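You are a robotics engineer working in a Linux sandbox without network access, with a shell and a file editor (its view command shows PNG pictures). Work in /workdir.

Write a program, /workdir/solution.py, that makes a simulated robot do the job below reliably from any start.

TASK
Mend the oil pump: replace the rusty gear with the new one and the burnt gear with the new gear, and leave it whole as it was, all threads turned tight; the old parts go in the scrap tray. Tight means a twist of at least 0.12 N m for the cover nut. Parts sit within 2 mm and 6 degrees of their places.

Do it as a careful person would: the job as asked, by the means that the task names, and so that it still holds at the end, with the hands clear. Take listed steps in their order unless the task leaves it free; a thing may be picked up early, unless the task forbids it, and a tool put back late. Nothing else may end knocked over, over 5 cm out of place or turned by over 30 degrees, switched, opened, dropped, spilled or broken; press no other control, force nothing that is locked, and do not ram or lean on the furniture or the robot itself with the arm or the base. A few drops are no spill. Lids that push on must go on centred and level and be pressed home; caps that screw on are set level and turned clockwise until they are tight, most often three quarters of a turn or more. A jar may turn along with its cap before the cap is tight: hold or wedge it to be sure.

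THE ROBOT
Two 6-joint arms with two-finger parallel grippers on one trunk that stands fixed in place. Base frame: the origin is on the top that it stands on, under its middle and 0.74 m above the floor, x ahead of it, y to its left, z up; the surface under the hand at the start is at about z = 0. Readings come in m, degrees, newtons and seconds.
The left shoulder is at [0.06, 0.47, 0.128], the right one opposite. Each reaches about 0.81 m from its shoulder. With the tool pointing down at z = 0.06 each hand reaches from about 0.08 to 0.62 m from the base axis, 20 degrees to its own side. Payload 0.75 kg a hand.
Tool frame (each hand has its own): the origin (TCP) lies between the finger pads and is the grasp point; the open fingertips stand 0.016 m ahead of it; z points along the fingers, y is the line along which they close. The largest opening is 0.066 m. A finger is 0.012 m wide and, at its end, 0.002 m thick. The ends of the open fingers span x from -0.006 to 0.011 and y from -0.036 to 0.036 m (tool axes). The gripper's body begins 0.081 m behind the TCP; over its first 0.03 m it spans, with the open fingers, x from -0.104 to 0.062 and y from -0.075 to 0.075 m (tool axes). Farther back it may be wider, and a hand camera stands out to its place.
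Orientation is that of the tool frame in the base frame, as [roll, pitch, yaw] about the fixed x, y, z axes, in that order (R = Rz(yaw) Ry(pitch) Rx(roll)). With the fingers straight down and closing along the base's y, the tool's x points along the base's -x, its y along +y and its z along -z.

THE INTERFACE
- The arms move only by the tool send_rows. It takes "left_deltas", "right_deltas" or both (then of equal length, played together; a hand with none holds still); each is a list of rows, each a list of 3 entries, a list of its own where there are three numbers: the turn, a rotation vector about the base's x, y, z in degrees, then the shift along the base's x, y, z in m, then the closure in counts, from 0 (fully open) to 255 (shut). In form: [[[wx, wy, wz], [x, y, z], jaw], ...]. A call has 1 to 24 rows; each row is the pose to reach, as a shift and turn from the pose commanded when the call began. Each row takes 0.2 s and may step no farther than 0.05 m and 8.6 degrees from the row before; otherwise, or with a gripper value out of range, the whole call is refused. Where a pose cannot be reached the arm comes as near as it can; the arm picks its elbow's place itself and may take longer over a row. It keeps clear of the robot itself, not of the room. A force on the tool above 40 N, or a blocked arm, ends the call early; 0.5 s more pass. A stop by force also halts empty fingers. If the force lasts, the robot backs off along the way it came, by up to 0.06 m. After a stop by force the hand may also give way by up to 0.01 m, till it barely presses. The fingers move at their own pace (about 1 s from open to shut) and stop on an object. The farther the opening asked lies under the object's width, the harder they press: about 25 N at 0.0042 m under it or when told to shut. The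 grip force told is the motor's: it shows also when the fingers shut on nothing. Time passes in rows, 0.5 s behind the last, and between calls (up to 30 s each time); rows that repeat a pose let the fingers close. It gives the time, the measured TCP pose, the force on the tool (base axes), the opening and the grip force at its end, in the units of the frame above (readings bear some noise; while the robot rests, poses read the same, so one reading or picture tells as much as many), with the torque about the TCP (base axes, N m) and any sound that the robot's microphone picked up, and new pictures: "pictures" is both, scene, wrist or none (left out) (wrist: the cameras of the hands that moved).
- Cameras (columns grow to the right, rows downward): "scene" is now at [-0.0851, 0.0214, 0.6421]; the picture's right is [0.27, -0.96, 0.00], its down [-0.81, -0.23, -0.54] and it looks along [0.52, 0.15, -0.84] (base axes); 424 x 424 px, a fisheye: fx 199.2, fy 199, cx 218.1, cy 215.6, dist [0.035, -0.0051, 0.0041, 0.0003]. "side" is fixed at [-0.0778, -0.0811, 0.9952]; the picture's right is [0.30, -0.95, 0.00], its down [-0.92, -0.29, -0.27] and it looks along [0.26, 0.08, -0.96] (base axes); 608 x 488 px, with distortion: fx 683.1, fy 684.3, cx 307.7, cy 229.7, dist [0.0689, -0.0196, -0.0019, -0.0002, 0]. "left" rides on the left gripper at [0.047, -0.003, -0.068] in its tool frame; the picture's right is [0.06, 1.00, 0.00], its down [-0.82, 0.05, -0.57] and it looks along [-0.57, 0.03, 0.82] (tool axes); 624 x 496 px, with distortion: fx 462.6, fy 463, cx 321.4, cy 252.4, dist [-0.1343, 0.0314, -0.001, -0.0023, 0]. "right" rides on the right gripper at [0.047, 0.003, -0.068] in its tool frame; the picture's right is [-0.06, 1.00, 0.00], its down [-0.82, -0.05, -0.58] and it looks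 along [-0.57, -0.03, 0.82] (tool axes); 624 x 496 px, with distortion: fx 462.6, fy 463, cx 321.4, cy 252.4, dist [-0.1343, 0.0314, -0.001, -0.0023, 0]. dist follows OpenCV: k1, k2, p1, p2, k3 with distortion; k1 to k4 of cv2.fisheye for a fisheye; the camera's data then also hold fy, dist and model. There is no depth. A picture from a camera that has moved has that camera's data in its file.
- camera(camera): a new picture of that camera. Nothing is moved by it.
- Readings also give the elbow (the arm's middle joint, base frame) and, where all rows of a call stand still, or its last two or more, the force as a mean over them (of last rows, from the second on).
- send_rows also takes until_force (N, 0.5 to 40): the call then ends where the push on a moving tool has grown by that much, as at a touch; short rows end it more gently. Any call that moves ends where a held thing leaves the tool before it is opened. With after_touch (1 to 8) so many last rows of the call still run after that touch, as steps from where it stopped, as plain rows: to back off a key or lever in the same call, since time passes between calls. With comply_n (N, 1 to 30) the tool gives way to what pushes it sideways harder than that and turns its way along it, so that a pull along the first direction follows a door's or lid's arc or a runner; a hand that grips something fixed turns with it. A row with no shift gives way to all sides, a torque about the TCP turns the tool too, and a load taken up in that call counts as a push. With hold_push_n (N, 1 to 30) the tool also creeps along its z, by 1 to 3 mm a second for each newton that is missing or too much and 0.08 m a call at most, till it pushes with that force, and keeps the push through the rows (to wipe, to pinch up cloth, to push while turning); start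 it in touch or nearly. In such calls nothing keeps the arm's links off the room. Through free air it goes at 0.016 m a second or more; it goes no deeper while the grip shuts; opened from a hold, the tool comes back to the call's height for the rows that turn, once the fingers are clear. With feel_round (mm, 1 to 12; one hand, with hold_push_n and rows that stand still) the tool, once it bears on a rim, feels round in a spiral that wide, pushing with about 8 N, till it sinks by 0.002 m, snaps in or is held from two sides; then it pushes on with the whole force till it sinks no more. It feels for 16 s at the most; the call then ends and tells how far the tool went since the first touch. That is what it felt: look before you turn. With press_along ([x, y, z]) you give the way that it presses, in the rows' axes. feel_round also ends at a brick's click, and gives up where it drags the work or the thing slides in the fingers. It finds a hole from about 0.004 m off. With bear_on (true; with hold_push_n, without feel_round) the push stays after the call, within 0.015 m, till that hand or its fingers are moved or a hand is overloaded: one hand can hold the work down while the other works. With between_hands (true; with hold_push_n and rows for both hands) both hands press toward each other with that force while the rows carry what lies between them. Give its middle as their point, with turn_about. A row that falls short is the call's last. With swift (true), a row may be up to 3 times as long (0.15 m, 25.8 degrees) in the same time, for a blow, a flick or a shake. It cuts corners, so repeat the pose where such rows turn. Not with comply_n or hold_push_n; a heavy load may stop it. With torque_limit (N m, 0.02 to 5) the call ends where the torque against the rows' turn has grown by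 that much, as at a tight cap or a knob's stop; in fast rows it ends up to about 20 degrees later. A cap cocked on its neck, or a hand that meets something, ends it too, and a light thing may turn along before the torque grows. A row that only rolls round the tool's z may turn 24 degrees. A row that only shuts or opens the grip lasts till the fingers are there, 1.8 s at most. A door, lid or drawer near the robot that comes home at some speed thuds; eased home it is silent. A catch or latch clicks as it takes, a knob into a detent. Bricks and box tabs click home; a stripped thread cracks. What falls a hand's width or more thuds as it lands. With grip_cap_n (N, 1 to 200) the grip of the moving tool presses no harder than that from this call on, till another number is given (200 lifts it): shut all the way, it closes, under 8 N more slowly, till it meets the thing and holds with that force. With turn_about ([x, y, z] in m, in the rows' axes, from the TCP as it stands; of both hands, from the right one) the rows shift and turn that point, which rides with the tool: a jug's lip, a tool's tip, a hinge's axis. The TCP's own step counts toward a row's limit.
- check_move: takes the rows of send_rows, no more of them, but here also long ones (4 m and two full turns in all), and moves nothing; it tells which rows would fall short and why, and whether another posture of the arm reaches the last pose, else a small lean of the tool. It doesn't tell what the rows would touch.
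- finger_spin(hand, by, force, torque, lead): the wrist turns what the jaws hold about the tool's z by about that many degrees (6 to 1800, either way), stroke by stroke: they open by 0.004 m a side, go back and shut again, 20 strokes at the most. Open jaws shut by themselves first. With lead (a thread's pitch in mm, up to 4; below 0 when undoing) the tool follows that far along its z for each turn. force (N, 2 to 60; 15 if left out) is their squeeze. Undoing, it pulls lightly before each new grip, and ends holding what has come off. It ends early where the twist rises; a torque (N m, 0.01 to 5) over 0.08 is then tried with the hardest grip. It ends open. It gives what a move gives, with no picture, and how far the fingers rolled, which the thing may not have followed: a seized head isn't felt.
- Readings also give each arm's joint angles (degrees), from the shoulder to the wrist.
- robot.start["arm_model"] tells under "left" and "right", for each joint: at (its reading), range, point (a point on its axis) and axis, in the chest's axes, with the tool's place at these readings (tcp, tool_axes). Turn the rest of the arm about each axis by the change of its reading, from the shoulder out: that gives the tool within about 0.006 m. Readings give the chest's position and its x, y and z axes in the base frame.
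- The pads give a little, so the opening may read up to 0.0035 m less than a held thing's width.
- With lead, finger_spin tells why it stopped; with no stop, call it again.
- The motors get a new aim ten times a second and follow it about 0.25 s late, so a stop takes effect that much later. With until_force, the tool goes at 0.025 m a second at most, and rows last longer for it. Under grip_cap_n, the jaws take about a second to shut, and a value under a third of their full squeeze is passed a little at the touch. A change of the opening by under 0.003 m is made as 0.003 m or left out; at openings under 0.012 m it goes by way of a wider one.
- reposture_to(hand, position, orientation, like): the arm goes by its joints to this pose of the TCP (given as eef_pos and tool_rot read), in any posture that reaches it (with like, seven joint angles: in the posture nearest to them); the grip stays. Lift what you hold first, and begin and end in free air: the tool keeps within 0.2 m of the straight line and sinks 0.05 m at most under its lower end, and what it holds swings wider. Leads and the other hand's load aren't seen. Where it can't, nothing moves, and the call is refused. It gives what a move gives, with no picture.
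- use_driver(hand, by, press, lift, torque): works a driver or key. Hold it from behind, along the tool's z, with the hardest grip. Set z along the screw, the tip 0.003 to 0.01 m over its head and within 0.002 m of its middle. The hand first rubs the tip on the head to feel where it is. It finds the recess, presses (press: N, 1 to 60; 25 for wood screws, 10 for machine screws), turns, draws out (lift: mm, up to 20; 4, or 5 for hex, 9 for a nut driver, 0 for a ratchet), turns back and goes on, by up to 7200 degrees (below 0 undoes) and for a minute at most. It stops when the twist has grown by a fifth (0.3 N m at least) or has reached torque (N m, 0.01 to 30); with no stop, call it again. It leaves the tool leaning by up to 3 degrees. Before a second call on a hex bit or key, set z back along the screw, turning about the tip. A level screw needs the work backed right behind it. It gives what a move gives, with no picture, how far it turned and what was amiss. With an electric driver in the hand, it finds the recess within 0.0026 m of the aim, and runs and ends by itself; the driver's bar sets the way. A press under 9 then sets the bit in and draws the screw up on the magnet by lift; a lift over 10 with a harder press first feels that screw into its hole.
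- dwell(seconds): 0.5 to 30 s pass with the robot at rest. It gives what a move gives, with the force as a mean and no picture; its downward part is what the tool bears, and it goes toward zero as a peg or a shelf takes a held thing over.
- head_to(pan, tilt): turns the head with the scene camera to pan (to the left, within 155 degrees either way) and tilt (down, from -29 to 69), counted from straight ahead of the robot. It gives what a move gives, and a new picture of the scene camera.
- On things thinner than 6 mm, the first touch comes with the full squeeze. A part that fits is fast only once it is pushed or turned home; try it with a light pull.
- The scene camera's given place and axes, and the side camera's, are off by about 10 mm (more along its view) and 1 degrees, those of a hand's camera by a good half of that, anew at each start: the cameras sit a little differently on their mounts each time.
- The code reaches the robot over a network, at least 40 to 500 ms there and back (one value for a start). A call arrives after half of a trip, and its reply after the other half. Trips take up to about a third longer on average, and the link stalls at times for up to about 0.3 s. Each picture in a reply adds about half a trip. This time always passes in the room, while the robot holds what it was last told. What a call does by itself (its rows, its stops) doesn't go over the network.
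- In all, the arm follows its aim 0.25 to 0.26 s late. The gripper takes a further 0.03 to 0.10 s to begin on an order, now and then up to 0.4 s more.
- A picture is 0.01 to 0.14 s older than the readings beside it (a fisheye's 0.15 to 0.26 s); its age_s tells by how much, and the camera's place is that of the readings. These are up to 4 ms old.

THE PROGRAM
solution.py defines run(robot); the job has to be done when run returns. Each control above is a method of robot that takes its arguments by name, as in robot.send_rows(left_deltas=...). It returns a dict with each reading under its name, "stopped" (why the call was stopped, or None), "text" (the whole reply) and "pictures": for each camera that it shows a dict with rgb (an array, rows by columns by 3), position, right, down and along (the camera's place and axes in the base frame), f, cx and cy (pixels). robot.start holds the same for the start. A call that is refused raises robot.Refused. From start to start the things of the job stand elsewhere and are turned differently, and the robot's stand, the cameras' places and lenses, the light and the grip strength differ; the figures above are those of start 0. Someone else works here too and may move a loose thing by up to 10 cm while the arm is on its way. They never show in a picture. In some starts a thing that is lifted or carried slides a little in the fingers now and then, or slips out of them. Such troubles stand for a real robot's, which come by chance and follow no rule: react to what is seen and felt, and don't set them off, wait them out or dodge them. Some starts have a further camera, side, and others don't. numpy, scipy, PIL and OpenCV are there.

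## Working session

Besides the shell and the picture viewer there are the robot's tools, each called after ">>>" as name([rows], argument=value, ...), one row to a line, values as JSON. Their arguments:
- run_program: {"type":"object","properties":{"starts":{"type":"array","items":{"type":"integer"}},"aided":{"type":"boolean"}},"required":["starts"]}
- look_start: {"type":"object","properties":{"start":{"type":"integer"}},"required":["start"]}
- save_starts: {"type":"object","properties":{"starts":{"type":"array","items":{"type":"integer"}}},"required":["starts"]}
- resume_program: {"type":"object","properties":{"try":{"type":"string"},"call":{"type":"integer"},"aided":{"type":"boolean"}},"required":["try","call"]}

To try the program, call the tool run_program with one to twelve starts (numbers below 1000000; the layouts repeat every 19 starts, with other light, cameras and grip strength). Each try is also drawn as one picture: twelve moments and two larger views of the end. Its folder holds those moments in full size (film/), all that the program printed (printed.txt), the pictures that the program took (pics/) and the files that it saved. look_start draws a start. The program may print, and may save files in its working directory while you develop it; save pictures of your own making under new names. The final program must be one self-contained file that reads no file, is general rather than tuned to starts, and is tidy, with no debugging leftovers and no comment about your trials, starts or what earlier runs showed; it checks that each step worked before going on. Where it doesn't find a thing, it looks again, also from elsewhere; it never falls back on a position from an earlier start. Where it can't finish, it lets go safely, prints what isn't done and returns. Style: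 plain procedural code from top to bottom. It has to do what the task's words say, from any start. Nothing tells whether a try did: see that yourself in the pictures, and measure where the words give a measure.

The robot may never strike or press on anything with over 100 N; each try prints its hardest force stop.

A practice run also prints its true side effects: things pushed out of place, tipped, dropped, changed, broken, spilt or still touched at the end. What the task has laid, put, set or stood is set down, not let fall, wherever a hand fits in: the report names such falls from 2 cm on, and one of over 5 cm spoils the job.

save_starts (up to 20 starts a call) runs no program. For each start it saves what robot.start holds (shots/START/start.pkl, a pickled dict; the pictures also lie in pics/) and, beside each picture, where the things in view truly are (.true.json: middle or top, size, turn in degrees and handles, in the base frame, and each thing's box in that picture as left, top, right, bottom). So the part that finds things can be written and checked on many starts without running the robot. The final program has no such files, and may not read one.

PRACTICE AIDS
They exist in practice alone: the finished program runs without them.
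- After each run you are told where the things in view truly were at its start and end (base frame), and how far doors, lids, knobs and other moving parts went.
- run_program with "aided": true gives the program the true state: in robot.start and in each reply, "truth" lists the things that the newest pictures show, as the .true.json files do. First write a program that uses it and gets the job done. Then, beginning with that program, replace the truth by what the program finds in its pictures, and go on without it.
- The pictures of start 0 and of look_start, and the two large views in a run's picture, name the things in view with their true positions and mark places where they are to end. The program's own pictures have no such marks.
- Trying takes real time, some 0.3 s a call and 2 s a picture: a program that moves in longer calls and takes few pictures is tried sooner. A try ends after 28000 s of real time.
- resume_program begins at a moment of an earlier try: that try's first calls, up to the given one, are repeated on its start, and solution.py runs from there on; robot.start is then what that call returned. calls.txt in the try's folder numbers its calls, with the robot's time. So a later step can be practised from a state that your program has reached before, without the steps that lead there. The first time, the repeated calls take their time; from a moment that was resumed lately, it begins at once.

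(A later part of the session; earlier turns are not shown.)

```bash
cd /workdir && cat src/50_calib.py src/52_map.py src/55_survey.py
```

```text
# ---------------------------------------------------------------- calibration against the pump and the fingers

def brass_spots(view):
    """Middles and areas of the brass patches in a picture."""
    red, green, blue = cv2.split(cv2.GaussianBlur(view["smooth"], (0, 0), 0.7) + 5)
    mask = ((blue < 0.6 * red) & (green > 0.52 * red) & (blue < 0.78 * green) & (red > 45)).astype(np.uint8)
    mask = cv2.morphologyEx(mask, cv2.MORPH_CLOSE, np.ones((5, 5)))
    spots = []
    for contour in cv2.findContours(mask, cv2.RETR_EXTERNAL, cv2.CHAIN_APPROX_NONE)[0]:
        moments = cv2.moments(cv2.convexHull(contour))
        if moments["m00"] > 60:
            spots.append([moments["m10"] / moments["m00"], moments["m01"] / moments["m00"], moments["m00"]])
    return np.reshape(spots, (-1, 3))


def spot_pump(view):
    """The pump's pose from the triangle of its nuts, confirmed by its edges; None if it is not in the picture."""
    spots = brass_spots(view)
    places = on_level(view, spots[:, :2], 0.064) if len(spots) else []
    nuts = np.c_[STUDS, np.full(3, 0.064)]
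    best = None
    for trio in itertools.permutations(range(len(spots)), 3):
        a, b, c = places[list(trio)]
        sides = np.linalg.norm([a - b, a - c, b - c], axis=1) / [0.094, 0.086, 0.086]
        if np.abs(sides - 1).max() > 0.25 or np.cross(b - a, c - a)[2] < 0:
            continue
        yaw = np.arctan2(*(a - b)[1::-1]) - np.pi / 2
        guess = flat_pose(*((a + b + c) / 3 + 0.006 * heading(yaw))[:2], 0, yaw)
        change = least_squares(lambda d: np.r_[(project(view, apply(nudged(guess, d), nuts)) - spots[list(trio), :2]).ravel(),
                                               d[2] / 0.02, d[3:5] / 0.08], np.zeros(6)).x
        found = fit([view], closed_pump_shape, nudged(guess, change), [0.02] * 3 + [0.1] * 3, (16, 12, 8, 5, 3, 3))
        if found["share"] > 0.7 and found["count"] > 100 and (best is None or found["count"] > best["count"]):
            best = found
    return best


def measure_fingers(arm, views):
    """Notes the tool's pose before the camera, from the fingers' edges in the mean of pictures with one opening."""
    bare = make_view(dict(views[0], rgb=np.mean([view["rgb"] for view in views], 0)), np.eye(4))
    shape, guess = finger_shape(views[0]["gap"]), inverse(arm["mount"])
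    points, _, normals, _ = edge_profiles(bare, shape, guess, 1)
    best = (-1.0, None)
    for depth in range(-42, 43, 2):
        shifts = np.mgrid[-24:25:1.5, -24:25:1.5, depth:depth + 1].reshape(3, -1).T * MM
        pixels = project(bare, apply(guess, points) + shifts[:, None])
        inner, outer = (sample(bare["layers"]["grey"], pixels + step * normals) for step in (-5, 5))
        scores = np.clip((outer - inner) / (inner + outer + 10), -0.4, 0.4).mean(1)
        best = max(best, (scores.max(), shifts[scores.argmax()]), key=lambda entry: entry[0])
    found = fit([bare], shape, guess, [0.02] * 3 + [0.012] * 3, (12, 10, 6, 3, 3), shifted(guess, best[1]))
    trace("fingers", best[0], found["share"], found["count"], difference(found["pose"], guess) * 1e3)
    if found["share"] > 0.85:
        arm["finger_sights"].append(found)
    return found["share"] > 0.85


def root(information, floor):
    """Weights for a measured pose, whose errors are at least those of the floor."""
    spread = np.linalg.inv(information + 1e-3 * np.eye(6)) + np.diag(np.square(floor))
    return np.linalg.cholesky(np.linalg.inv(spread)).T


def note_pump(arm, view, found):
    arm["pump_sights"].append((view["q"], inverse(view["pose"]) @ found["pose"],
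                               root(found["information"], [0.15 * MM] * 3 + [0.08 * DEG] * 3)))


def calibrate(arm, pump):
    """Fits the joints' offsets, the camera's mount and the pump's pose to all that was seen; gives the pump's pose."""
    fingers = [(found["pose"], root(found["information"], [0.15 * MM] * 3 + [0.2 * DEG] * 3))
               for found in arm["finger_sights"]]
    spread = np.r_[np.full(5, 2.5 * DEG), 3 * MM, np.full(3, 6 * MM), np.full(3, 0.6 * DEG), 1, 1, 10]

    def adopt(values):
        arm["offsets"], arm["rise"] = np.r_[0, values[:5]], values[5]
        arm["mount"] = nudged(arm["told_mount"], values[6:12])
        return flat_pose(pump[0, 3] + values[12], pump[1, 3] + values[13], 0, yaw_of(pump) + values[14])

    def misses(values):
        trial, parts = adopt(values), [values / spread]
        for q, seen, weights in arm["pump_sights"]:
            parts.append(weights @ difference(inverse(tool_at(arm, q) @ arm["mount"] @ seen) @ trial, np.eye(4)))
        for seen, weights in fingers:
            parts.append(weights @ difference(inverse(arm["mount"] @ seen), np.eye(4)))
        return np.concatenate(parts)

    start = np.r_[arm["offsets"][1:], arm["rise"], difference(arm["mount"], arm["told_mount"]), 0, 0, 0]
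    result = least_squares(misses, start, x_scale=np.minimum(spread, 0.02), loss="soft_l1", f_scale=2.5)
    arm["misfit"] = np.sqrt(np.mean(result.fun[15:] ** 2))
    return adopt(result.x)


def calibrate_at_pump(arm, pump):
    """Looks at the pump from many sides, which tells the arm's errors and the pump's true pose."""
    views = []
    for yaw, back, height, lean in ((-60, 10, 150, 0), (-30, 30, 140, 0), (0, 0, 140, -14), (0, 50, 130, 8), (30, 30, 160, 0),
                                    (55, 0, 140, 18), (70, 30, 140, 0), (100, 10, 140, 12), (130, 0, 140, 0), (180, 10, 140, 0)):
        goal = hand_pose(pump[:3, 3] - back * MM * heading(yaw * DEG) + height * MM * Z, yaw * DEG, lean * DEG)
        if room_at(arm, goal) < ROOMY or not try_travel(arm, goal):
            continue
        views.append(look(arm))
        start = shifted(pump, slide(views[-1], closed_pump_shape, pump, 30))
        found = fit(views[-1:], closed_pump_shape, pump, [0.01] * 3 + [0.05] * 3, (10, 6, 4, 3), start)
        if found["share"] > 0.65 and found["count"] > 70:
            note_pump(arm, views[-1], found)
            pump = calibrate(arm, pump)
    trace("calibrated", np.degrees(arm["offsets"]), arm["rise"], arm["mount"][:3, 3] * 1e3, pump[:2, 3], yaw_of(pump) / DEG, arm["misfit"])
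    if len(arm["pump_sights"]) < 4:
        raise Stuck("the pump could not be measured")
    return pump, views


# ---------------------------------------------------------------- a map of the bench

CELL = 3 * MM
CELLS = np.mgrid[-0.06:0.72:CELL, -0.63:0.42:CELL, 0:1][..., 0].transpose(1, 2, 0)
TALL = ("leaflet", "pump", "pole foot", "pole collar", "pole", "base", "left base")
TINTS = dict(mat=((-0.13, 0.13), (-0.1, 0.1)), steel=((0.14, 0.6), (-0.22, 0.04)), burnt=((0.14, 0.7), (0.04, 0.4)),
             rust=((0.62, 1.1), (-0.5, -0.21)), brass=((0.22, 0.85), (-2, -0.41)), wood=((0.35, 0.61), (-0.41, -0.25)),
             red=((0.8, 3), (-0.3, 0.2)))       # for each stuff, the spans of its red and its blue tint
TRAY_HALVES, TRAY_RIM, TRAY_FLOOR = np.array([85, 60]) * MM, 28 * MM, 4 * MM


def mat_colour(views):
    """The mat's red, green and blue, as shares of its green."""
    red, green, blue = np.reshape([view["smooth"][::4, ::4] for view in views], (-1, 3)).T
    teal = (red < 0.88 * green) & (blue > 0.88 * green) & (blue < 1.35 * green) & (green > 50)
    if teal.sum() < 1000:
        raise Stuck("the bench is not to be seen")
    return np.array([np.median(red[teal] / green[teal]), 1.0, np.median(blue[teal] / green[teal])])


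def tints(view):
    """For each pixel, by how much it is redder and bluer than the mat."""
    logs = np.log(cv2.GaussianBlur(view["smooth"], (0, 0), 0.8) / view["mat"] + 5)
    return logs[..., ::2] - logs[..., 1:2]


def stuffs(tint):
    """What each pixel or cell is made of, to judge by its tint."""
    red, blue = tint[..., 0], tint[..., 1]
    return {name: (red > reds[0]) & (red < reds[1]) & (blue > blues[0]) & (blue < blues[1]) for name, (reds, blues) in TINTS.items()}


def screen(arm, view, names):
    """A mask of the fingers, their load and the named solids."""
    rows, columns = view["hidden"].shape
    ways = rays(view, np.mgrid[2:columns:4, 2:rows:4].reshape(2, -1).T - 0.5)
    hit = np.zeros(len(ways), bool)
    for planes in (arm["room"][name]["planes"] for name in names if name in arm["room"]):
        slopes = ways @ planes[:, :3].T + 1e-12
        meets = (3 * MM - planes @ view["pose"][:, 3]) / slopes
        hit |= np.where(slopes < 0, meets, 0).max(1) < np.where(slopes > 0, meets, np.inf).min(1)
    mask = cv2.resize(hit.reshape(-1, len(range(2, rows, 4))).T.astype(np.uint8), (columns, rows)) | view["hidden"]
    for ball in arm["load"]:
        cover_up(view, mask, apply(view["tool"], ball[:3] + ball[3] * np.r_[np.eye(3), -np.eye(3)]))
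    return mask


def bench_map(arm, views, height):
    """What each cell at this height is made of, by the median of the views that show it."""
    cells, layers = CELLS + height * Z, []
    for view in views:
        pixels, eye = project(view, cells), view["pose"][:3, 3]
        far = np.linalg.norm(cells - eye, axis=-1)
        seen = (pixels > 1).all(-1) & (pixels < np.array(view["hidden"].shape[::-1]) - 2).all(-1)
        seen &= ((cells - eye) @ view["pose"][:3, 2] > 0.6 * far) & (eye[2] > 0.45 * far)
        seen &= sample(screen(arm, view, TALL), pixels) == 0
        layers.append(np.where(seen[..., None], sample(tints(view), pixels), np.inf))
    layers = np.sort(layers, 0)
    count = np.isfinite(layers).sum(0)
    middle = np.take_along_axis(layers, (np.maximum(count - 1, 0) // 2)[None], 0)[0]
    made_of = stuffs(np.where(count > 0, middle, np.nan))
    mat = np.argwhere(depth_in(made_of["mat"]) > 12 * MM)
    on_mat = footprint(CELLS[tuple(mat.T)], 6 * MM) if len(mat) > 2 else count[..., 0] < 0
    return dict(made_of, seen=count[..., 0] > 0, on_mat=on_mat)


def footprint(points, margin=0.0):
    """The cells under a convex thing."""
    mask = np.zeros(CELLS.shape[:2], np.uint8)
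    hull = cv2.convexHull(((points[:, :2] - CELLS[0, 0, :2]) / CELL)[:, ::-1].round().astype(np.int32))
    cv2.fillConvexPoly(mask, hull, 1)
    return depth_in(mask == 0) <= margin


def depth_in(mask):
    """For each cell, how far it lies inside the mask."""
    return cv2.distanceTransform(mask.astype(np.uint8), cv2.DIST_L2, 5) * CELL


def largest_patch(mask):
    """The pose, long side along x, and the half sides of the rectangle round a mask's largest patch."""
    mask = cv2.morphologyEx(mask.astype(np.uint8), cv2.MORPH_OPEN, np.ones((3, 3)))
    _, labels, stats, _ = cv2.connectedComponentsWithStats(cv2.dilate(mask, np.ones((5, 5))))
    if len(stats) < 2:
        return None, np.zeros(2)
    points = CELLS[(labels == 1 + stats[1:, 4].argmax()) & (mask > 0)][:, :2]
    centre, sides, angle = cv2.minAreaRect((points / MM).astype(np.float32))
    yaw = (angle + 90 * (sides[1] > sides[0])) * DEG
    return flat_pose(centre[0] * MM, centre[1] * MM, 0, yaw), (np.sort(sides)[::-1] * MM + CELL) / 2


def block(frame, halves, height):
    return apply(frame, np.vstack([box((0, 0), *halves, z) for z in (0, height)]))


def peaks(depth, least, apart):
    """The places of a map's peaks, highest first."""
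    depth, places = depth.copy(), []
    while depth.max() > least:
        top = CELLS.reshape(-1, 3)[depth.argmax()]
        near = np.linalg.norm(CELLS - top, axis=-1) < apart
        places.append(CELLS[near & (depth > 0.8 * depth.max())].mean(0))
        depth[near] = 0
    return places


def lumps(arm, made_of, kind, ignore=()):
    """Places within reach, and off the known things, where a lump like a part of this kind lies."""
    stuff = made_of[kind["stuff"]].copy()
    for name, thing in arm["room"].items():
        if name not in ignore:
            stuff &= ~footprint(thing["points"], 3 * MM)
    span = np.hypot(*np.mgrid[-40:41, -40:41]) * CELL / kind["size"]
    surround = ((span > 1.1) & (span < 1.5)).astype(np.float32)
    alone = cv2.filter2D(stuff.astype(np.float32), -1, surround / surround.sum()) < 0.2
    in_reach = np.linalg.norm(CELLS - SHOULDER, axis=-1) < 0.66
    return peaks(depth_in(stuff) * (alone & in_reach & made_of["on_mat"]), 0.275 * kind["size"], 1.1 * kind["size"])


def brass_places(arm, views, known):
    """Places where lines of sight to brass patches meet, the best confirmed first; lines to the known places don't count."""
    lines = [(view["pose"][:3, 3], unit(rays(view, spot[:2])[0])) for view in views for spot in brass_spots(view)]
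    lines = [(eye, way) for eye, way in lines
             if way[2] < -0.3 and all(np.linalg.norm(np.cross(place - eye, way)) > 11 * MM for place in known)]
    eyes, ways = np.reshape(lines, (-1, 2, 3)).transpose(1, 0, 2)
    points = np.vstack([eyes + ways * (height - eyes[:, 2:]) / ways[:, 2:] for height in np.arange(6, 76, 2) * MM])
    apart = np.linalg.norm(np.cross(points[:, None] - eyes, ways), axis=2)
    votes = np.exp(-(apart / (4 * MM)) ** 2).sum(1) + 0.7 * (points[:, 2] < 7 * MM)
    if "leaflet" in arm["room"]:
        votes[outside(arm["room"]["leaflet"], points) < 5 * MM] = 0
    places = []
    while votes.max(initial=0) > 1.5:
        places.append(points[votes.argmax()])
        votes[(apart[:, apart[votes.argmax()] < 6 * MM] < 6 * MM).any(1)] = 0
    return [place for place in places if np.linalg.norm(place - SHOULDER) < 0.66]


# ---------------------------------------------------------------- finding the things on the bench

LOOKOUTS = ((-5, 0.18, -15), (-5, 0.34, -15), (20, 0.34, -15), (25, 0.18, -15), (45, 0.32, -15), (60, 0.18, -15),
            (95, 0.18, -15), (88, 0.33, -15), (66, 0.34, -15), (75, 0.48, 5))        # bearing, reach, lean


def tuck(arm):
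    """Draws a hand straight back from whatever stands ahead, then to its own side."""
    side, (_, y, z) = np.sign(arm["points"][0, 1]), tool_at(arm)[:3, 3]
    restate(arm, hand_pose((0.24, y + 0.03 * side, np.clip(z + 0.01, 0.245, 0.28)), 0))
    glide(arm, hand_pose((0.26, 0.47 * side, 0.24), 0))


def spot_leaflet(view):
    """The leaflet's pose from its white outline; None if it is not in the picture."""
    rim = along(LEAFLET_FACE, 35 * MM)[0]
    outward = unit(rim - LEAFLET_FACE.mean(0))
    places = np.mgrid[0.2:0.7:0.01, -0.35:0.35:0.01, 0:1].reshape(3, -1).T
    best = (0.0, None)
    for yaw in np.arange(-32, 33, 4) * DEG:
        inner, outer = (sample(view["layers"]["white"], project(view, places[:, None] + (rim + step * outward) @ turn(yaw * Z).T))
                        for step in (-8 * MM, 14 * MM))
        scores = np.clip((inner - outer) / (inner + outer + 10), -0.2, 0.2).mean(1)
        best = max(best, (scores.max(), flat_pose(*places[scores.argmax()], yaw)), key=lambda entry: entry[0])
    if best[0] < 0.1:
        return None
    found = fit([view], leaflet_shape, best[1], [0.02, 0.02, 0.01, 0.02, 0.02, 0.1], (6, 4, 3))
    trace("leaflet", best[0], found["share"])
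    return flat_pose(*found["pose"][:2, 3], 0, yaw_of(found["pose"]))


def find_leaflet(robot):
    for pan, tilt in ((-5, 50), (15, 60), (-25, 60)):
        picture = robot.head_to(pan=pan, tilt=tilt)["pictures"]["scene"]
        leaflet = spot_leaflet(make_view(picture, camera_pose(picture)))
        if leaflet is not None:
            return leaflet
    return None


def survey(arm, height):
    """Pictures of the whole bench within reach."""
    views = []
    for bearing, reach, lean in LOOKOUTS:
        goals = (polar_pose(bearing, reach - back, height, 0, lean) for back in (0, 0.04, 0.08))
        if any(room_at(arm, goal) > 15 * MM and try_travel(arm, goal) for goal in goals):
            open_wide(arm)
            views.append(look(arm))
    return views


def note_pump_bulk(arm, pump, top):
    body = np.vstack([OUTLINE, OUTLINE + top * Z, PORTS])
    arm["room"]["pump"] = solid(apply(pump, body), 1 * MM)
    arm["room"]["plate"] = solid(apply(pump, np.vstack([box((0, 0), 70 * MM, 85 * MM, z) for z in (0, 15 * MM)])), 2 * MM)
    for index, stud in enumerate(STUDS):
        arm["room"][f"stud {index + 1}"] = solid(apply(pump, post(stud, 4 * MM, COVER_FOOT, STUD_TOP)), 1 * MM)


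def pump_sights(views):
    return [(view, found) for view, found in zip(views, map(spot_pump, views)) if found is not None]


def find_pump(arm):
    """Looks over the bench, and closer at what is like the cover, until it sees the pump; gives its pose and the pictures."""
    views = []
    for height in (0.22, 0.18):
        views += survey(arm, height)
        arm["mat"] = mat_colour(views)
        if not arm["finger_sights"] and measure_fingers(arm, views):
            arm["mount"] = inverse(arm["finger_sights"][-1]["pose"])
        views = [place_view(arm, view) for view in views]
        sights = pump_sights(views)
        for place in lumps(arm, bench_map(arm, views, COVER_TOP), COVER):
            if not sights:
                views += look_round(arm, place + COVER_TOP * Z, 0.11, (0, -45, 45, 90, -90), 3)
                sights = pump_sights(views[-3:])
        trace("sights", len(views), [(round(s[1]["share"], 2), s[1]["count"]) for s in sights])
        if sights and arm["finger_sights"]:
            for view, found in sights:
                note_pump(arm, view, found)
            return calibrate(arm, sights[0][1]["pose"]), views
    raise Stuck("the pump is not to be found")


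def note_leaflet(arm, leaflet, views):
    """Corrects the leaflet's pose by the hand camera's pictures, so that the arm may go nearer to it."""
    views = [dict(view, hidden=screen(arm, view, ("pump", "pole"))) for view in views]
    found = fit(views, leaflet_shape, leaflet, [0.02, 0.02, 1e-4, 1e-4, 1e-4, 0.05], (60, 40, 25, 15, 8, 5, 3))
    trace("leaflet fit", found["share"], found["count"], difference(found["pose"], leaflet) * S6)
    if found["count"] > 40:
        arm["room"]["leaflet"] = solid(apply(found["pose"], LEAFLET), 10 * MM)


def note_bench(job, views):
    """Notes where the mat is free, and the rack and the loose gears as things to keep clear of."""
    arm = job["arm"]
    for name in ("rack", *job["lumps"]):
        arm["room"].pop(name, None)
    made_of = bench_map(arm, views, GEAR["middle"])
    job["free"] = cv2.morphologyEx(made_of["mat"].astype(np.uint8), cv2.MORPH_CLOSE, np.ones((3, 3))) > 0
    rack, halves = largest_patch(made_of["wood"] & made_of["on_mat"])
    if 15 * MM < halves[1] < 50 * MM and halves[0] < 100 * MM:
        arm["room"]["rack"] = solid(block(rack, halves, 20 * MM), 2 * MM)
    job["lumps"] = {f"lump {index}": place for index, place in enumerate(lumps(arm, made_of, GEAR))}
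    for name, place in job["lumps"].items():
        arm["room"][name] = solid(post(place, 26 * MM, 0, GEAR_TOP), 4 * MM)
    trace("bench: rack", None if rack is None else rack[:2, 3] * 1e3, halves * 1e3, "lumps", np.array(list(job["lumps"].values())) * 1e3)


def open_wide(arm):
    """Opens empty fingers fully, which clears the camera's view, if there is room for that."""
    if not len(arm["load"]) and arm["asked"] < FULL_GAP and clearances(arm, arm["q"], FULL_GAP, NO_LOAD).min() > 0:
        set_gap(arm, FULL_GAP)


def sights_of(arm, place):
    """Pictures of a far place, one after the other, from the sides that the arm can get to."""
    bearing = np.arctan2(*(place - SHOULDER)[1::-1])
    for swivel in (0, -30, 30):
        for distance, lean in itertools.product((0.3, 0.24), (10, 20, 0)):
            tool = hand_pose(np.zeros(3), bearing + swivel * DEG, lean * DEG)
            goal = shifted(tool, place - apply(tool @ arm["mount"], distance * Z))
            if room_at(arm, goal) > ROOMY and try_travel(arm, goal):
                open_wide(arm)
                yield look(arm)
                break


def note_tray(job, views):
    """Finds the tray in these pictures, or else with further ones."""
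    arm = job["arm"]
    likely = job["tray"][:3, 3] - SHOULDER if "tray" in job else 0.68 * heading(78 * DEG)
    further = (view for swing in (0, 12, -12, -24) for view in sights_of(arm, SHOULDER + turn(swing * DEG * Z) @ likely))
    while True:
        red = bench_map(arm, views, 0.6 * TRAY_RIM)["red"] if views else np.zeros(CELLS.shape[:2], bool)
        tray, halves = largest_patch(red)
        trace("tray", None if tray is None else tray[:2, 3] * 1e3, halves * 1e3, len(views))
        if (np.abs(halves - TRAY_HALVES - 8 * MM) < 14 * MM).all():
            job["tray"], arm["room"]["tray"] = tray, solid(block(tray, TRAY_HALVES, TRAY_RIM), 3 * MM)
            return
        views = [*views, next(further, None)]
        if views[-1] is None:
            raise Stuck("the scrap tray is not to be found")


def in_tray(job, gear):
    """Whether a fresh picture shows an old gear in the scrap tray."""
    inside = footprint(block(job["tray"], TRAY_HALVES, 0))
    for view in sights_of(job["arm"], job["tray"][:3, 3]):
        area = (bench_map(job["arm"], [view], 25 * MM)[gear["kind"]["stuff"]] & inside).sum() * CELL ** 2
        trace("in tray", gear["name"], area * 1e6)
        if area > 350 * MM ** 2:
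            return True
    return False


def tray_in_place(job):
    """Whether a picture from just above the tray shows its red where it is noted, and not beside that."""
    made_of = bench_map(job["arm"], [look(job["arm"])], 0.6 * TRAY_RIM)
    inside = footprint(block(job["tray"], TRAY_HALVES - 12 * MM, 0)) & made_of["seen"]
    beside = ~footprint(block(job["tray"], TRAY_HALVES + 28 * MM, 0))
    trace("tray check", inside.sum(), (made_of["red"] & inside).sum(), (made_of["red"] & beside).sum(), made_of["red"].sum())
    return (made_of["mat"] & inside).sum() <= 0.15 * inside.sum() and (made_of["red"] & beside).sum() <= 0.1 * made_of["red"].sum() + 20
```

```bash
cd /workdir && cat src/57_parts.py src/60_handle.py
```

```text
# ---------------------------------------------------------------- the kinds of parts, and how a loose part lies
# pieces: convex pieces of the body; middle: height of its middle; size: radius of a ball round it;
# rests: the tilts at which it can lie; rights: the tilt from which it falls upright; stuff: what it looks made of;
# period: the turn after which it looks the same; hold, pad: the height on its axis and the point of the tool that meet in a grip;
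# yaws, leans: of the hand in that grip; slant, offset: how askew and off centre it may be held for fitting;
# ends: the heights on its axis where it is gripped when it lies; width, widest: the opening that is read in a good grip
# and in any grip; opening: the opening before a grip; 
# play: how far above its seat it still counts as fitted; balls: its bulk

UPRIGHT = 18 * DEG
GEAR = dict(shape=gear_shape, middle=22 * MM, size=32 * MM, rests=(39, 90, 128), rights=4, stuff="steel", period=TOOTH, glow=1.0,
            pieces=[*np.concatenate([gear_outline(z).reshape(10, 8, 3) for z in (GEAR_UNDER, GEAR_FACE)], 1),
                    post((0, 0), 13.5 * MM, GEAR_UNDER, GEAR_FACE), post((0, 0), SHAFT, 0.4 * MM, GEAR_TOP - 0.4 * MM)],
            hold=45 * MM, pad=np.array([2.5, 0, 8]) * MM, yaws=range(0, 360, 15), leans=(0, -12, 12, -24, 24, -36, 36),
            slant=15 * DEG, offset=8 * MM, ends=(44 * MM, 3.5 * MM), width=10.9 * MM, widest=13.1 * MM, opening=28 * MM,
            play=2 * MM, balls=np.array([[0, 0, 22, 23.5]]) * MM)
RUSTY_GEAR, BURNT_GEAR = dict(GEAR, stuff="rust"), dict(GEAR, stuff="burnt")
NUT = dict(shape=nut_shape, middle=6 * MM, size=12 * MM, rests=(94, 180), rights=24, stuff="brass", period=60 * DEG, glow=0.15,
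           pieces=[post((0, 0), NUT_FLANGE, 0, 2 * MM), np.vstack([ring((0, 0), NUT_CORNER, z, 6) for z in (0, NUT_HEIGHT)])],
           hold=9.5 * MM, pad=np.array([0, 0, 12]) * MM, yaws=range(0, 360, 60), leans=(0, -24, 24),
           slant=6 * DEG, offset=2.2 * MM, ends=(8 * MM, 3 * MM), width=13.2 * MM, widest=18.5 * MM, opening=25 * MM,
           play=11 * MM, balls=np.array([[0, 0, 6, 10]]) * MM)
COVER = dict(shape=cover_shape, middle=8 * MM, size=66 * MM, rests=(160, 180), rights=4, stuff="steel", period=360 * DEG, glow=0.5,
             pieces=[np.vstack([OUTLINE, OUTLINE + (COVER_TOP - COVER_FOOT) * Z]),
                     np.vstack([box((0, 0), 11 * MM, 29 * MM, z) for z in (0, BOSS_TOP - COVER_FOOT)])],
             hold=15 * MM, pad=np.array([0, 0, 12]) * MM, yaws=(90, -90), leans=(0, -12, 12, -24, 24),
             slant=15 * DEG, offset=12 * MM, ends=(), width=21.5 * MM, widest=23.7 * MM, opening=40 * MM,
             play=2.5 * MM, balls=np.c_[along(0.87 * OUTLINE, 15 * MM)[0] + 4 * MM * Z, np.full(20, 10 * MM)])


def resting(kind, x, y, level, azimuth, tilt, spin):
    """The pose of a part that lies on a level with its middle over x, y and its axis tilted toward azimuth."""
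    axes = turn(azimuth * Z) @ turn(tilt * Y) @ turn(spin * Z)
    lowest = (np.vstack(kind["pieces"]) @ axes[2]).min()
    return pose((x - kind["middle"] * axes[0, 2], y - kind["middle"] * axes[1, 2], level - lowest), axes)


def evidence(arm, view, kind, place):
    """A small picture round a place: 1 where it shows the part's stuff, -1 where it shows the mat, else about 0."""
    tint = tints(view)
    score = np.clip((tint[..., 0] - 0.13) / 0.08, -1, 1)
    score[(score > 0) & ~stuffs(tint)[kind["stuff"]]] = -0.3
    alike = [name for name in (*TALL, "plate", "base plate") if kind["stuff"] == "steel" or name not in ("pump", "plate")]
    score *= screen(arm, view, () if kind is NUT else alike) == 0
    centre = project(view, place)
    scale = 1.5 * kind["size"] * view["f"] / np.linalg.norm(place - view["pose"][:3, 3]) / 64
    pixels = centre + (np.mgrid[0:128, 0:128].transpose(2, 1, 0) - 64) * scale
    inside = ((pixels >= 0) & (pixels < score.shape[::-1])).all(-1)
    return dict(view=view, centre=centre, scale=scale, pixels=pixels, score=sample(score.astype(np.float32), pixels) * inside)


def match(clues, kind, frame):
    """How much of the part's stuff, less the mat, lies within its outline at this pose, and that outline's area."""
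    total, area, ends = 0.0, 0, np.cumsum([len(piece) for piece in kind["pieces"]])[:-1]
    for clue in clues:
        pixels = (project(clue["view"], apply(frame, np.vstack(kind["pieces"]))) - clue["centre"]) / clue["scale"] + 64
        mask = np.zeros((128, 128), np.uint8)
        for piece in np.split((16 * pixels).astype(np.int32), ends):
            cv2.fillConvexPoly(mask, cv2.convexHull(piece), 1, shift=4)
        total, area = total + cv2.mean(clue["score"], mask)[0] * mask.sum(), area + int(mask.sum())
    return total, area


def climb(score, values, steps, rounds):
    """Pattern search for the values with the highest score."""
    best = score(values)
    for _ in range(rounds):
        for _ in range(4):
            before = best
            for step in (*np.diag(steps), *-np.diag(steps)):
                trial = score(values + step) if step.any() else best
                if trial > best:
                    best, values = trial, values + step
            if best == before:
                break
        steps = steps / 2
    return best, values


def centred(arm, views, kind, place):
    """The middle of the part's stuff near a place; None if there is too little of it."""
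    for _ in range(3):
        points = []
        for clue in (evidence(arm, view, kind, place) for view in views):
            near = (clue["score"] > 0.5) & (np.hypot(*(np.mgrid[0:128, 0:128] - 64)) < 56)
            if near.sum() > 350:
                points.append(on_level(clue["view"], [clue["pixels"][near].mean(0)], place[2])[0])
        if not points:
            return None
        place = np.mean(points, 0)
    return place


def spins_of(kind):
    """Turns about a part's axis, close enough together for a fit to find any turn between them."""
    return np.linspace(0, kind["period"], int(kind["period"] * kind["size"] / (3.5 * MM)) + 1, endpoint=False)


def standing_pose(views, kind, place):
    """The pose of a part that stands near a place, on the bench or on something, from its edges; None if it does not."""
    level = place[2] - kind["middle"]
    for rise, tilt in ((0.5 * MM, 0.002), (6 * MM, 0.12))[int(level > 1 * MM):]:
        fits = []
        for spin in spins_of(kind):
            guess = flat_pose(place[0], place[1], level, spin)
            start = shifted(guess, slide(views[0], kind["shape"], guess, 30))
            start = flat_pose(*on_level(views[0], project(views[0], [apply(start, kind["middle"] * Z)]), place[2])[0, :2], level, spin)
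            fits.append(fit(views, kind["shape"], start, [0.004, 0.004, rise, tilt, tilt, 0.3], glow=kind["glow"]))
        best = max(fits, key=lambda found: found["share"])
        trace("standing", best["share"], best["count"], best["pose"][2, 3] * 1e3, tilt_of(best["pose"]) / DEG)
        if best["share"] > 0.7 and best["count"] > 40 and tilt_of(best["pose"]) < UPRIGHT:
            return best["pose"]
    return None


def seated_pose(views, kind, seat):
    """The pose of a part that sits in a seat or is stuck above it, from its edges; None if there is none."""
    spins = [0.0] if kind is COVER else spins_of(kind)
    best = max((fit(views, kind["shape"], seat @ flat_pose(0, 0, rise, spin), [1 * MM, 1 * MM, 2 * MM, 0.02, 0.02, 0.1], (6, 4, 3, 3),
                    glow=kind["glow"] / 2) for rise in np.arange(0, 21, 4) * MM for spin in spins), key=lambda found: found["count"])
    trace("seated", best["share"], best["count"], difference(best["pose"], seat) * S6)
    return best["pose"] if best["share"] > 0.55 and best["count"] > 30 and best["pose"][2, 3] > seat[2, 3] - 3 * MM else None


def lying_pose(arm, views, kind, place):
    """The pose of a part that has fallen over near a place, from its outlines; None if nothing there has its shape."""
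    clues = [evidence(arm, view, kind, place) for view in views]
    step, level = kind["size"] / 12, place[2] - kind["middle"]
    rise = 2 * MM * (level > 1 * MM)

    def score(values):
        return match(clues, kind, resting(kind, *values))[0]

    tries = []
    for tilt in np.radians((8, 22, *kind["rests"]) if rise else kind["rests"]):
        starts = sorted((np.r_[place[:2], level, azimuth * DEG, tilt, spin * kind["period"]]
                         for azimuth in range(0, 360, 20) for spin in (0, 0.5)), key=score)
        first = starts[-1]
        other = next(values for values in starts[::-1] if abs(wrap(values[3] - first[3])) > 70 * DEG)
        tries += [climb(score, values, np.array([step, step, rise, 10 * DEG, 0, kind["period"] / 4]), 2) for values in (first, other)]
    tries.sort(key=lambda entry: -entry[0])
    values = climb(score, tries[0][1], np.array([step / 2, step / 2, rise / 2, 4 * DEG, 3 * DEG, kind["period"] / 8]), 3)[1]
    total, area = match(clues, kind, resting(kind, *values))
    trace("lying", values[3:] / DEG, values[2] * 1e3, total / area, [(int(t[0]), int(t[1][4] / DEG)) for t in tries[:3]])
    return resting(kind, *values) if total > 0.55 * area else None


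# ---------------------------------------------------------------- finding, gripping and setting down parts

def make_part(name, kind):
    return dict(name=name, kind=kind, seat=None, pose=None, held=None, fitted=False)


def note_part(arm, part, frame, fitted=False):
    part["pose"], part["fitted"] = frame.copy(), fitted
    arm["room"][part["name"]] = solid(apply(frame, np.vstack(part["kind"]["pieces"])), 1 * MM)


def middle_of(part):
    return apply(part["pose"], part["kind"]["middle"] * Z)


def upright(part):
    return tilt_of(part["pose"]) < UPRIGHT


def raised(kind, place):
    """Whether a part with its middle at this place is up on the pump."""
    return place[2] > kind["middle"] + 13 * MM


def look_round(arm, place, size, yaws, count=2):
    """Close pictures of a thing, with the hand turned from the arm's bearing by the first of these yaws that it can take."""
    views, bearing = [], np.arctan2(*(place - SHOULDER)[1::-1])
    for height, yaw in itertools.product((0.055 + size, 0.1 + size), bearing + np.radians(yaws)):
        for lean in (0, -15 * DEG, 15 * DEG, -30 * DEG):
            goal = hand_pose(place + height * Z - (0.45 * size + height * np.tan(lean)) * heading(yaw), yaw, lean)
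            if len(views) < count and room_at(arm, goal) > 5 * MM and try_travel(arm, goal):
                open_wide(arm)
                views.append(look(arm))
                break
    return views


def inspect(arm, kind, place):
    """The pose of a part of this kind that stands or lies with its middle near a place; None if there is none."""
    if place[2] < kind["middle"] + 5 * MM:
        place = np.r_[place[:2], kind["middle"]]
    for _ in range(2):
        views, aimed = look_round(arm, place, kind["size"], (0, -70, 70, -35, 35, 130, -130)), place
        if not (kind["stuff"] == "steel" and raised(kind, place)):
            place = centred(arm, views, kind, place)
        if place is None or not views:
            return None
        if np.linalg.norm(place - aimed) < 15 * MM:
            break
    frame = standing_pose(views, kind, place)
    if frame is not None:
        return frame
    frame = lying_pose(arm, views, kind, place)
    if frame is None:
        return None
    across = np.degrees(np.arctan2(frame[1, 2], frame[0, 2]) - np.arctan2(*(place - SHOULDER)[1::-1]))
    views += look_round(arm, place, kind["size"], [across + angle for angle in (90, -90, 55, -125, 125, -55)])
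    return lying_pose(arm, views, kind, place)


def twins_of(job, part):
    """Where the other parts of a part's kind are noted."""
    return [middle_of(other) for other in (*job["nuts"], *job["new"])
            if other is not part and other["kind"] is part["kind"] and other["pose"] is not None]


def likely_places(job, part):
    """Where to look for a part: where it was last, and then wherever fresh pictures of the bench show its like."""
    arm, kind = job["arm"], part["kind"]
    last = tool_at(arm)[:3, 3] if part["pose"] is None else middle_of(part)
    yield from list(job["lumps"].values()) if part["pose"] is None else [last]
    for height in (0.22, 0.18):
        views = survey(arm, height) + look_round(arm, job["pump"][:3, 3], 0.13, (0, -90, 90, -45, 45), 3)
        arm["room"].pop(part["name"], None)
        note_bench(job, views)
        if kind is NUT:
            places = brass_places(arm, views, twins_of(job, part))
        else:
            places = lumps(arm, bench_map(arm, views, kind["middle"]), kind, job["lumps"])
        trace("search", part["name"], np.array(places) * 1e3)
        yield from sorted(places, key=lambda place: np.linalg.norm(place - last))


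def look_at_seat(arm, kind, seat):
    return look_round(arm, apply(seat, kind["middle"] * Z), kind["size"], (-60, 60, 0, -30, 30, 120, -120))


def seen_at_seat(arm, part):
    """Whether pictures show a part in its seat or stuck above it; notes it there, and which of the two it is."""
    kind, seat = part["kind"], part["seat"]
    views = look_at_seat(arm, kind, seat)
    frame = seated_pose(views, kind, seat) if views else None
    if frame is not None:
        note_part(arm, part, frame, frame[2, 3] - seat[2, 3] < kind["play"])
    return frame is not None


def locate(job, part):
    """Finds a part that is not known to be fitted, and notes its pose."""
    arm, kind = job["arm"], part["kind"]
    if part["pose"] is not None and raised(kind, middle_of(part)) and seen_at_seat(arm, part):
        return
    for place in likely_places(job, part):
        frame = inspect(arm, kind, place)
        if frame is None or any(np.linalg.norm(apply(frame, kind["middle"] * Z) - twin) < kind["size"] for twin in twins_of(job, part)):
            continue
        note_part(arm, part, frame)
        for name, lump in list(job["lumps"].items()):
            if np.hypot(*(lump - middle_of(part))[:2]) < kind["size"] + 10 * MM:
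                del job["lumps"][name], arm["room"][name]
        audit(job, part, "located")
        return
    raise Stuck(f"the {part['name']} is not to be found")


def grip_pose(frame, height, pad, yaw, lean):
    """The tool's pose with a point of its pads on a part's axis at this height."""
    tool = hand_pose(apply(frame, height * Z), yaw, lean)
    return shifted(tool, -tool[:3, :3] @ pad)


def upright_grips(part):
    kind, frame = part["kind"], part["pose"]
    return [(grip_pose(frame, kind["hold"], kind["pad"], yaw_of(frame) + yaw * DEG, lean * DEG), (lean / 14) ** 2)
            for yaw in kind["yaws"] for lean in kind["leans"]]


def slant_of(held):
    """By how much a held part's axis is turned from the hand's, about the line along which the fingers close."""
    return np.arctan2(-held[0, 2], -held[2, 2])


def lying_grips(part):
    """Grips across either end of a lying part; they cost the more, the less they let the hand right it."""
    kind, frame, options = part["kind"], part["pose"], []
    finger = along(finger_corners(kind["width"], 1)[[3, 0, 1, 2]], 2 * MM, closed=False)[0]
    yaws = np.arctan2(frame[1, 2], frame[0, 2]) + np.radians(range(0, 360, 180 if tilt_of(frame) < 165 * DEG else 30))
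    for height, yaw, lean in itertools.product(kind["ends"], yaws, np.arange(-50, 51, 10) * DEG):
        goal = grip_pose(frame, height, np.array([3.5, 0, 11]) * MM, yaw, lean)
        local = apply(inverse(frame) @ goal, finger)
        on_teeth = (np.abs(local[:, 2] - GEAR["middle"]) < 11.5 * MM) & (np.hypot(*local[:, :2].T) < GEAR_TIP + 1.5 * MM)
        least = abs(slant_of(inverse(goal) @ frame)) - MOST_LEAN
        if kind is NUT or not on_teeth.any():
            options.append((goal, 6 * sum(rest * DEG < least for rest in (kind["rights"], *kind["rests"])) + 3 * lean ** 2))
    return options


def gripping(arm, kind):
    return kind["width"] - 3 * MM < arm["gap"] < kind["widest"]


def note_held(job, part, frame):
    arm, balls = job["arm"], part["kind"]["balls"]
    part["held"], part["fitted"], job["holding"] = inverse(tool_at(arm)) @ frame, False, part
    arm["load"] = np.c_[apply(part["held"], balls[:, :3]), balls[:, 3]]
    arm["room"].pop(part["name"], None)


def still_there(arm, part):
    """Whether a picture shows a loose part where it is noted; an upright one is measured anew."""
    kind, view = part["kind"], look(arm)
    if upright(part):
        start = shifted(part["pose"], slide(view, kind["shape"], part["pose"], 16))
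        found = fit([view], kind["shape"], part["pose"], [0.003, 0.003, 0.001, 0.002, 0.002, 0.1], start=start, glow=kind["glow"])
        trace("hover", part["name"], found["share"], found["count"], difference(found["pose"], part["pose"]) * S6)
        if found["share"] > 0.6:
            note_part(arm, part, found["pose"])
            return True
    trace("hover outline", part["name"], np.divide(*match([evidence(arm, view, kind, middle_of(part))], kind, part["pose"])))
    return match([evidence(arm, view, kind, middle_of(part))], kind, part["pose"])[0] >= 0


def take(job, part):
    """Grips a part where it is noted, and lifts it."""
    arm, kind = job["arm"], part["kind"]
    on_pump = raised(kind, middle_of(part))
    around_it = [name for name, thing in arm["room"].items() if not part["fitted"] and outside(thing, middle_of(part)) < 3 * MM]
    set_gap(arm, kind["opening"])
    goal = approach(arm, upright_grips(part) if upright(part) else lying_grips(part), kind["opening"], HOVER, [part["name"], *around_it])
    if goal is None:
        raise Stuck(f"there is no room to grip the {part['name']}")
    grip = inverse(part["pose"]) @ goal
    if not on_pump and not still_there(arm, part):
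        raise Stuck(f"the {part['name']} has moved")
    goal = part["pose"] @ grip
    go(arm, shifted(goal, 18 * MM * Z), 1 * MM)
    go(arm, goal, 0.8 * MM)
    set_gap(arm, 0)
    state(arm, "gripped " + part["name"])
    if not gripping(arm, kind):
        part["fitted"] = False
        raise Stuck(f"the fingers shut to {arm['gap'] / MM:.1f} mm instead of on the {part['name']}")
    off_centre = apply(inverse(tool_at(arm)), apply(part["pose"], kind["hold" if upright(part) else "middle"] * Z))[1]
    note_held(job, part, shifted(part["pose"], -off_centre * tool_at(arm)[:3, 1]))
    lift(arm, 44 * MM * on_pump, 30 * MM + 44 * MM * on_pump)
    check_hold(job)


def slipped_out(job):
    return job["arm"]["gap"] < job["holding"]["kind"]["width"] - 5 * MM


def check_hold(job):
    if slipped_out(job):
        raise Stuck(f"the {job['holding']['name']} slipped out of the fingers")


def measure_hold(job):
    """Measures how the held part sits in the fingers, also if it has slid; False if the picture does not show that."""
    arm, part = job["arm"], job["holding"]
    kind, view = part["kind"], look(arm)
    check_hold(job)
    noted = view["tool"] @ part["held"]
    near = [noted, shifted(noted, slide(view, kind["shape"], noted, 20))]
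    far = [shifted(noted, view["tool"][:3, :3] @ [x, 0, z] * MM) for x in (-8, -4, 0, 4, 8) for z in (-4, 0, 4, 8)]
    for guesses, rise, tilt in ((near, 1 * MM, 0.04), (far, 3 * MM, 0.15)):
        found = max((fit([view], kind["shape"], guess, [2 * MM, 2 * MM, rise, tilt, tilt, 0.1], (10, 6, 4, 3, 3), glow=kind["glow"])
                     for guess in guesses), key=lambda entry: entry["count"])
        trace("hold", part["name"], found["share"], found["count"], difference(inverse(view["tool"]) @ found["pose"], part["held"]) * S6, arm["gap"] * 1e3)
        if found["share"] > 0.6 and found["count"] > 25:
            note_held(job, part, found["pose"])
            audit(job, part, "held")
            return True
    return False


def held_well(job):
    """Whether a picture shows the held part straight and centred enough in the fingers to be fitted."""
    part, kind = job["holding"], job["holding"]["kind"]
    if not measure_hold(job):
        return False
    off = apply(part["held"], kind["hold"] * Z) - kind["pad"]
    trace("held well?", off * 1e3, 180 - tilt_of(part["held"]) / DEG)
    return np.pi - tilt_of(part["held"]) < kind["slant"] and np.linalg.norm(off * [1, 1, 0.5]) < kind["offset"]


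def release(job):
    arm, part = job["arm"], job["holding"]
    job["holding"], arm["load"] = None, NO_LOAD
    note_part(arm, part, tool_at(arm) @ part["held"])
    set_gap(arm, part["kind"]["opening"])


def rise_clear(arm):
    glide(arm, shifted(tool_at(arm), HOVER * Z))


def resting_tool(part, spot, yaw, lean):
    """The tool's pose at which the held part touches down with its middle over a spot."""
    tool = hand_pose(np.zeros(3), yaw, lean)
    frame = tool @ part["held"]
    lowest = apply(frame, np.vstack(part["kind"]["pieces"]))[:, 2].min()
    return shifted(tool, spot - np.r_[apply(frame, part["kind"]["middle"] * Z)[:2], lowest])


def free_spots(job, radius):
    """Places on the mat with this much room round them, the handiest first."""
    free, roomy = job["free"].copy(), np.ones_like(job["free"])
    for name, thing in job["arm"]["room"].items():
        free &= ~footprint(thing["points"])
        if name in TALL and name != "pump":
            roomy &= ~footprint(thing["points"])
    depth, reach = depth_in(free), np.linalg.norm(CELLS - SHOULDER, axis=-1)
    cost = np.linalg.norm(CELLS - job["pump"][:3, 3], axis=-1) - 5 * np.minimum(depth - radius, 25 * MM)
    cost += 3 * np.maximum(np.abs(reach - 0.34) - 0.1, 0) + 2 * np.maximum(0.11 - depth_in(roomy), 0)
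    cost[(depth < radius) | (reach > 0.55)] = np.inf
    for _ in range(12):
        if np.isfinite(cost.min()):
            spot = CELLS.reshape(-1, 3)[cost.argmin()]
            cost[np.linalg.norm(CELLS - spot, axis=-1) < 35 * MM] = np.inf
            yield spot


def set_down(job):
    """Sets the held part on a free place of the mat, as nearly upright as the hand can turn it."""
    arm, part = job["arm"], job["holding"]
    kind, slant = part["kind"], slant_of(part["held"])
    for tilt in np.radians((0, kind["rights"], *kind["rests"])):
        lean = slant - np.sign(slant) * tilt
        for spot in free_spots(job, kind["size"] + 4 * MM) if abs(lean) < MOST_LEAN + 8 * DEG else ():
            options = [(resting_tool(part, spot, yaw * DEG, lean), 0.1 * abs(wrap(yaw * DEG - hand_yaw(tool_at(arm)))))
                       for yaw in range(0, 360, 20)]
            goal = approach(arm, options, kind["opening"], 28 * MM)
            if goal is None:
                continue
            if abs(slant) < 40 * DEG and measure_hold(job):
                goal = resting_tool(part, spot, hand_yaw(goal), lean + np.clip(slant_of(part["held"]) - slant, -0.2, 0.2))
            check_hold(job)
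            go(arm, shifted(goal, 14 * MM * Z), 2.5 * MM)
            height = lower(arm, goal)
            trace("set down", part["name"], spot * 1e3, "tilt", tilt / DEG, "lean", lean / DEG, "height", height * 1e3)
            check_hold(job)
            if height < 11 * MM:
                release(job)
                return rise_clear(arm)
            rise_clear(arm)
    raise Stuck(f"there is no free place for the {part['name']}")


def pick_up(job, part):
    """Takes a part so that it can be fitted, unless it is; one that lies or is held askew is first stood on a free place."""
    for _ in range(7):
        if job["holding"] is part:
            set_down(job)
        locate(job, part)
        if part["fitted"]:
            return
        take(job, part)
        if upright(part) and held_well(job):
            return
    raise Stuck(f"the {part['name']} cannot be gripped straight")
```

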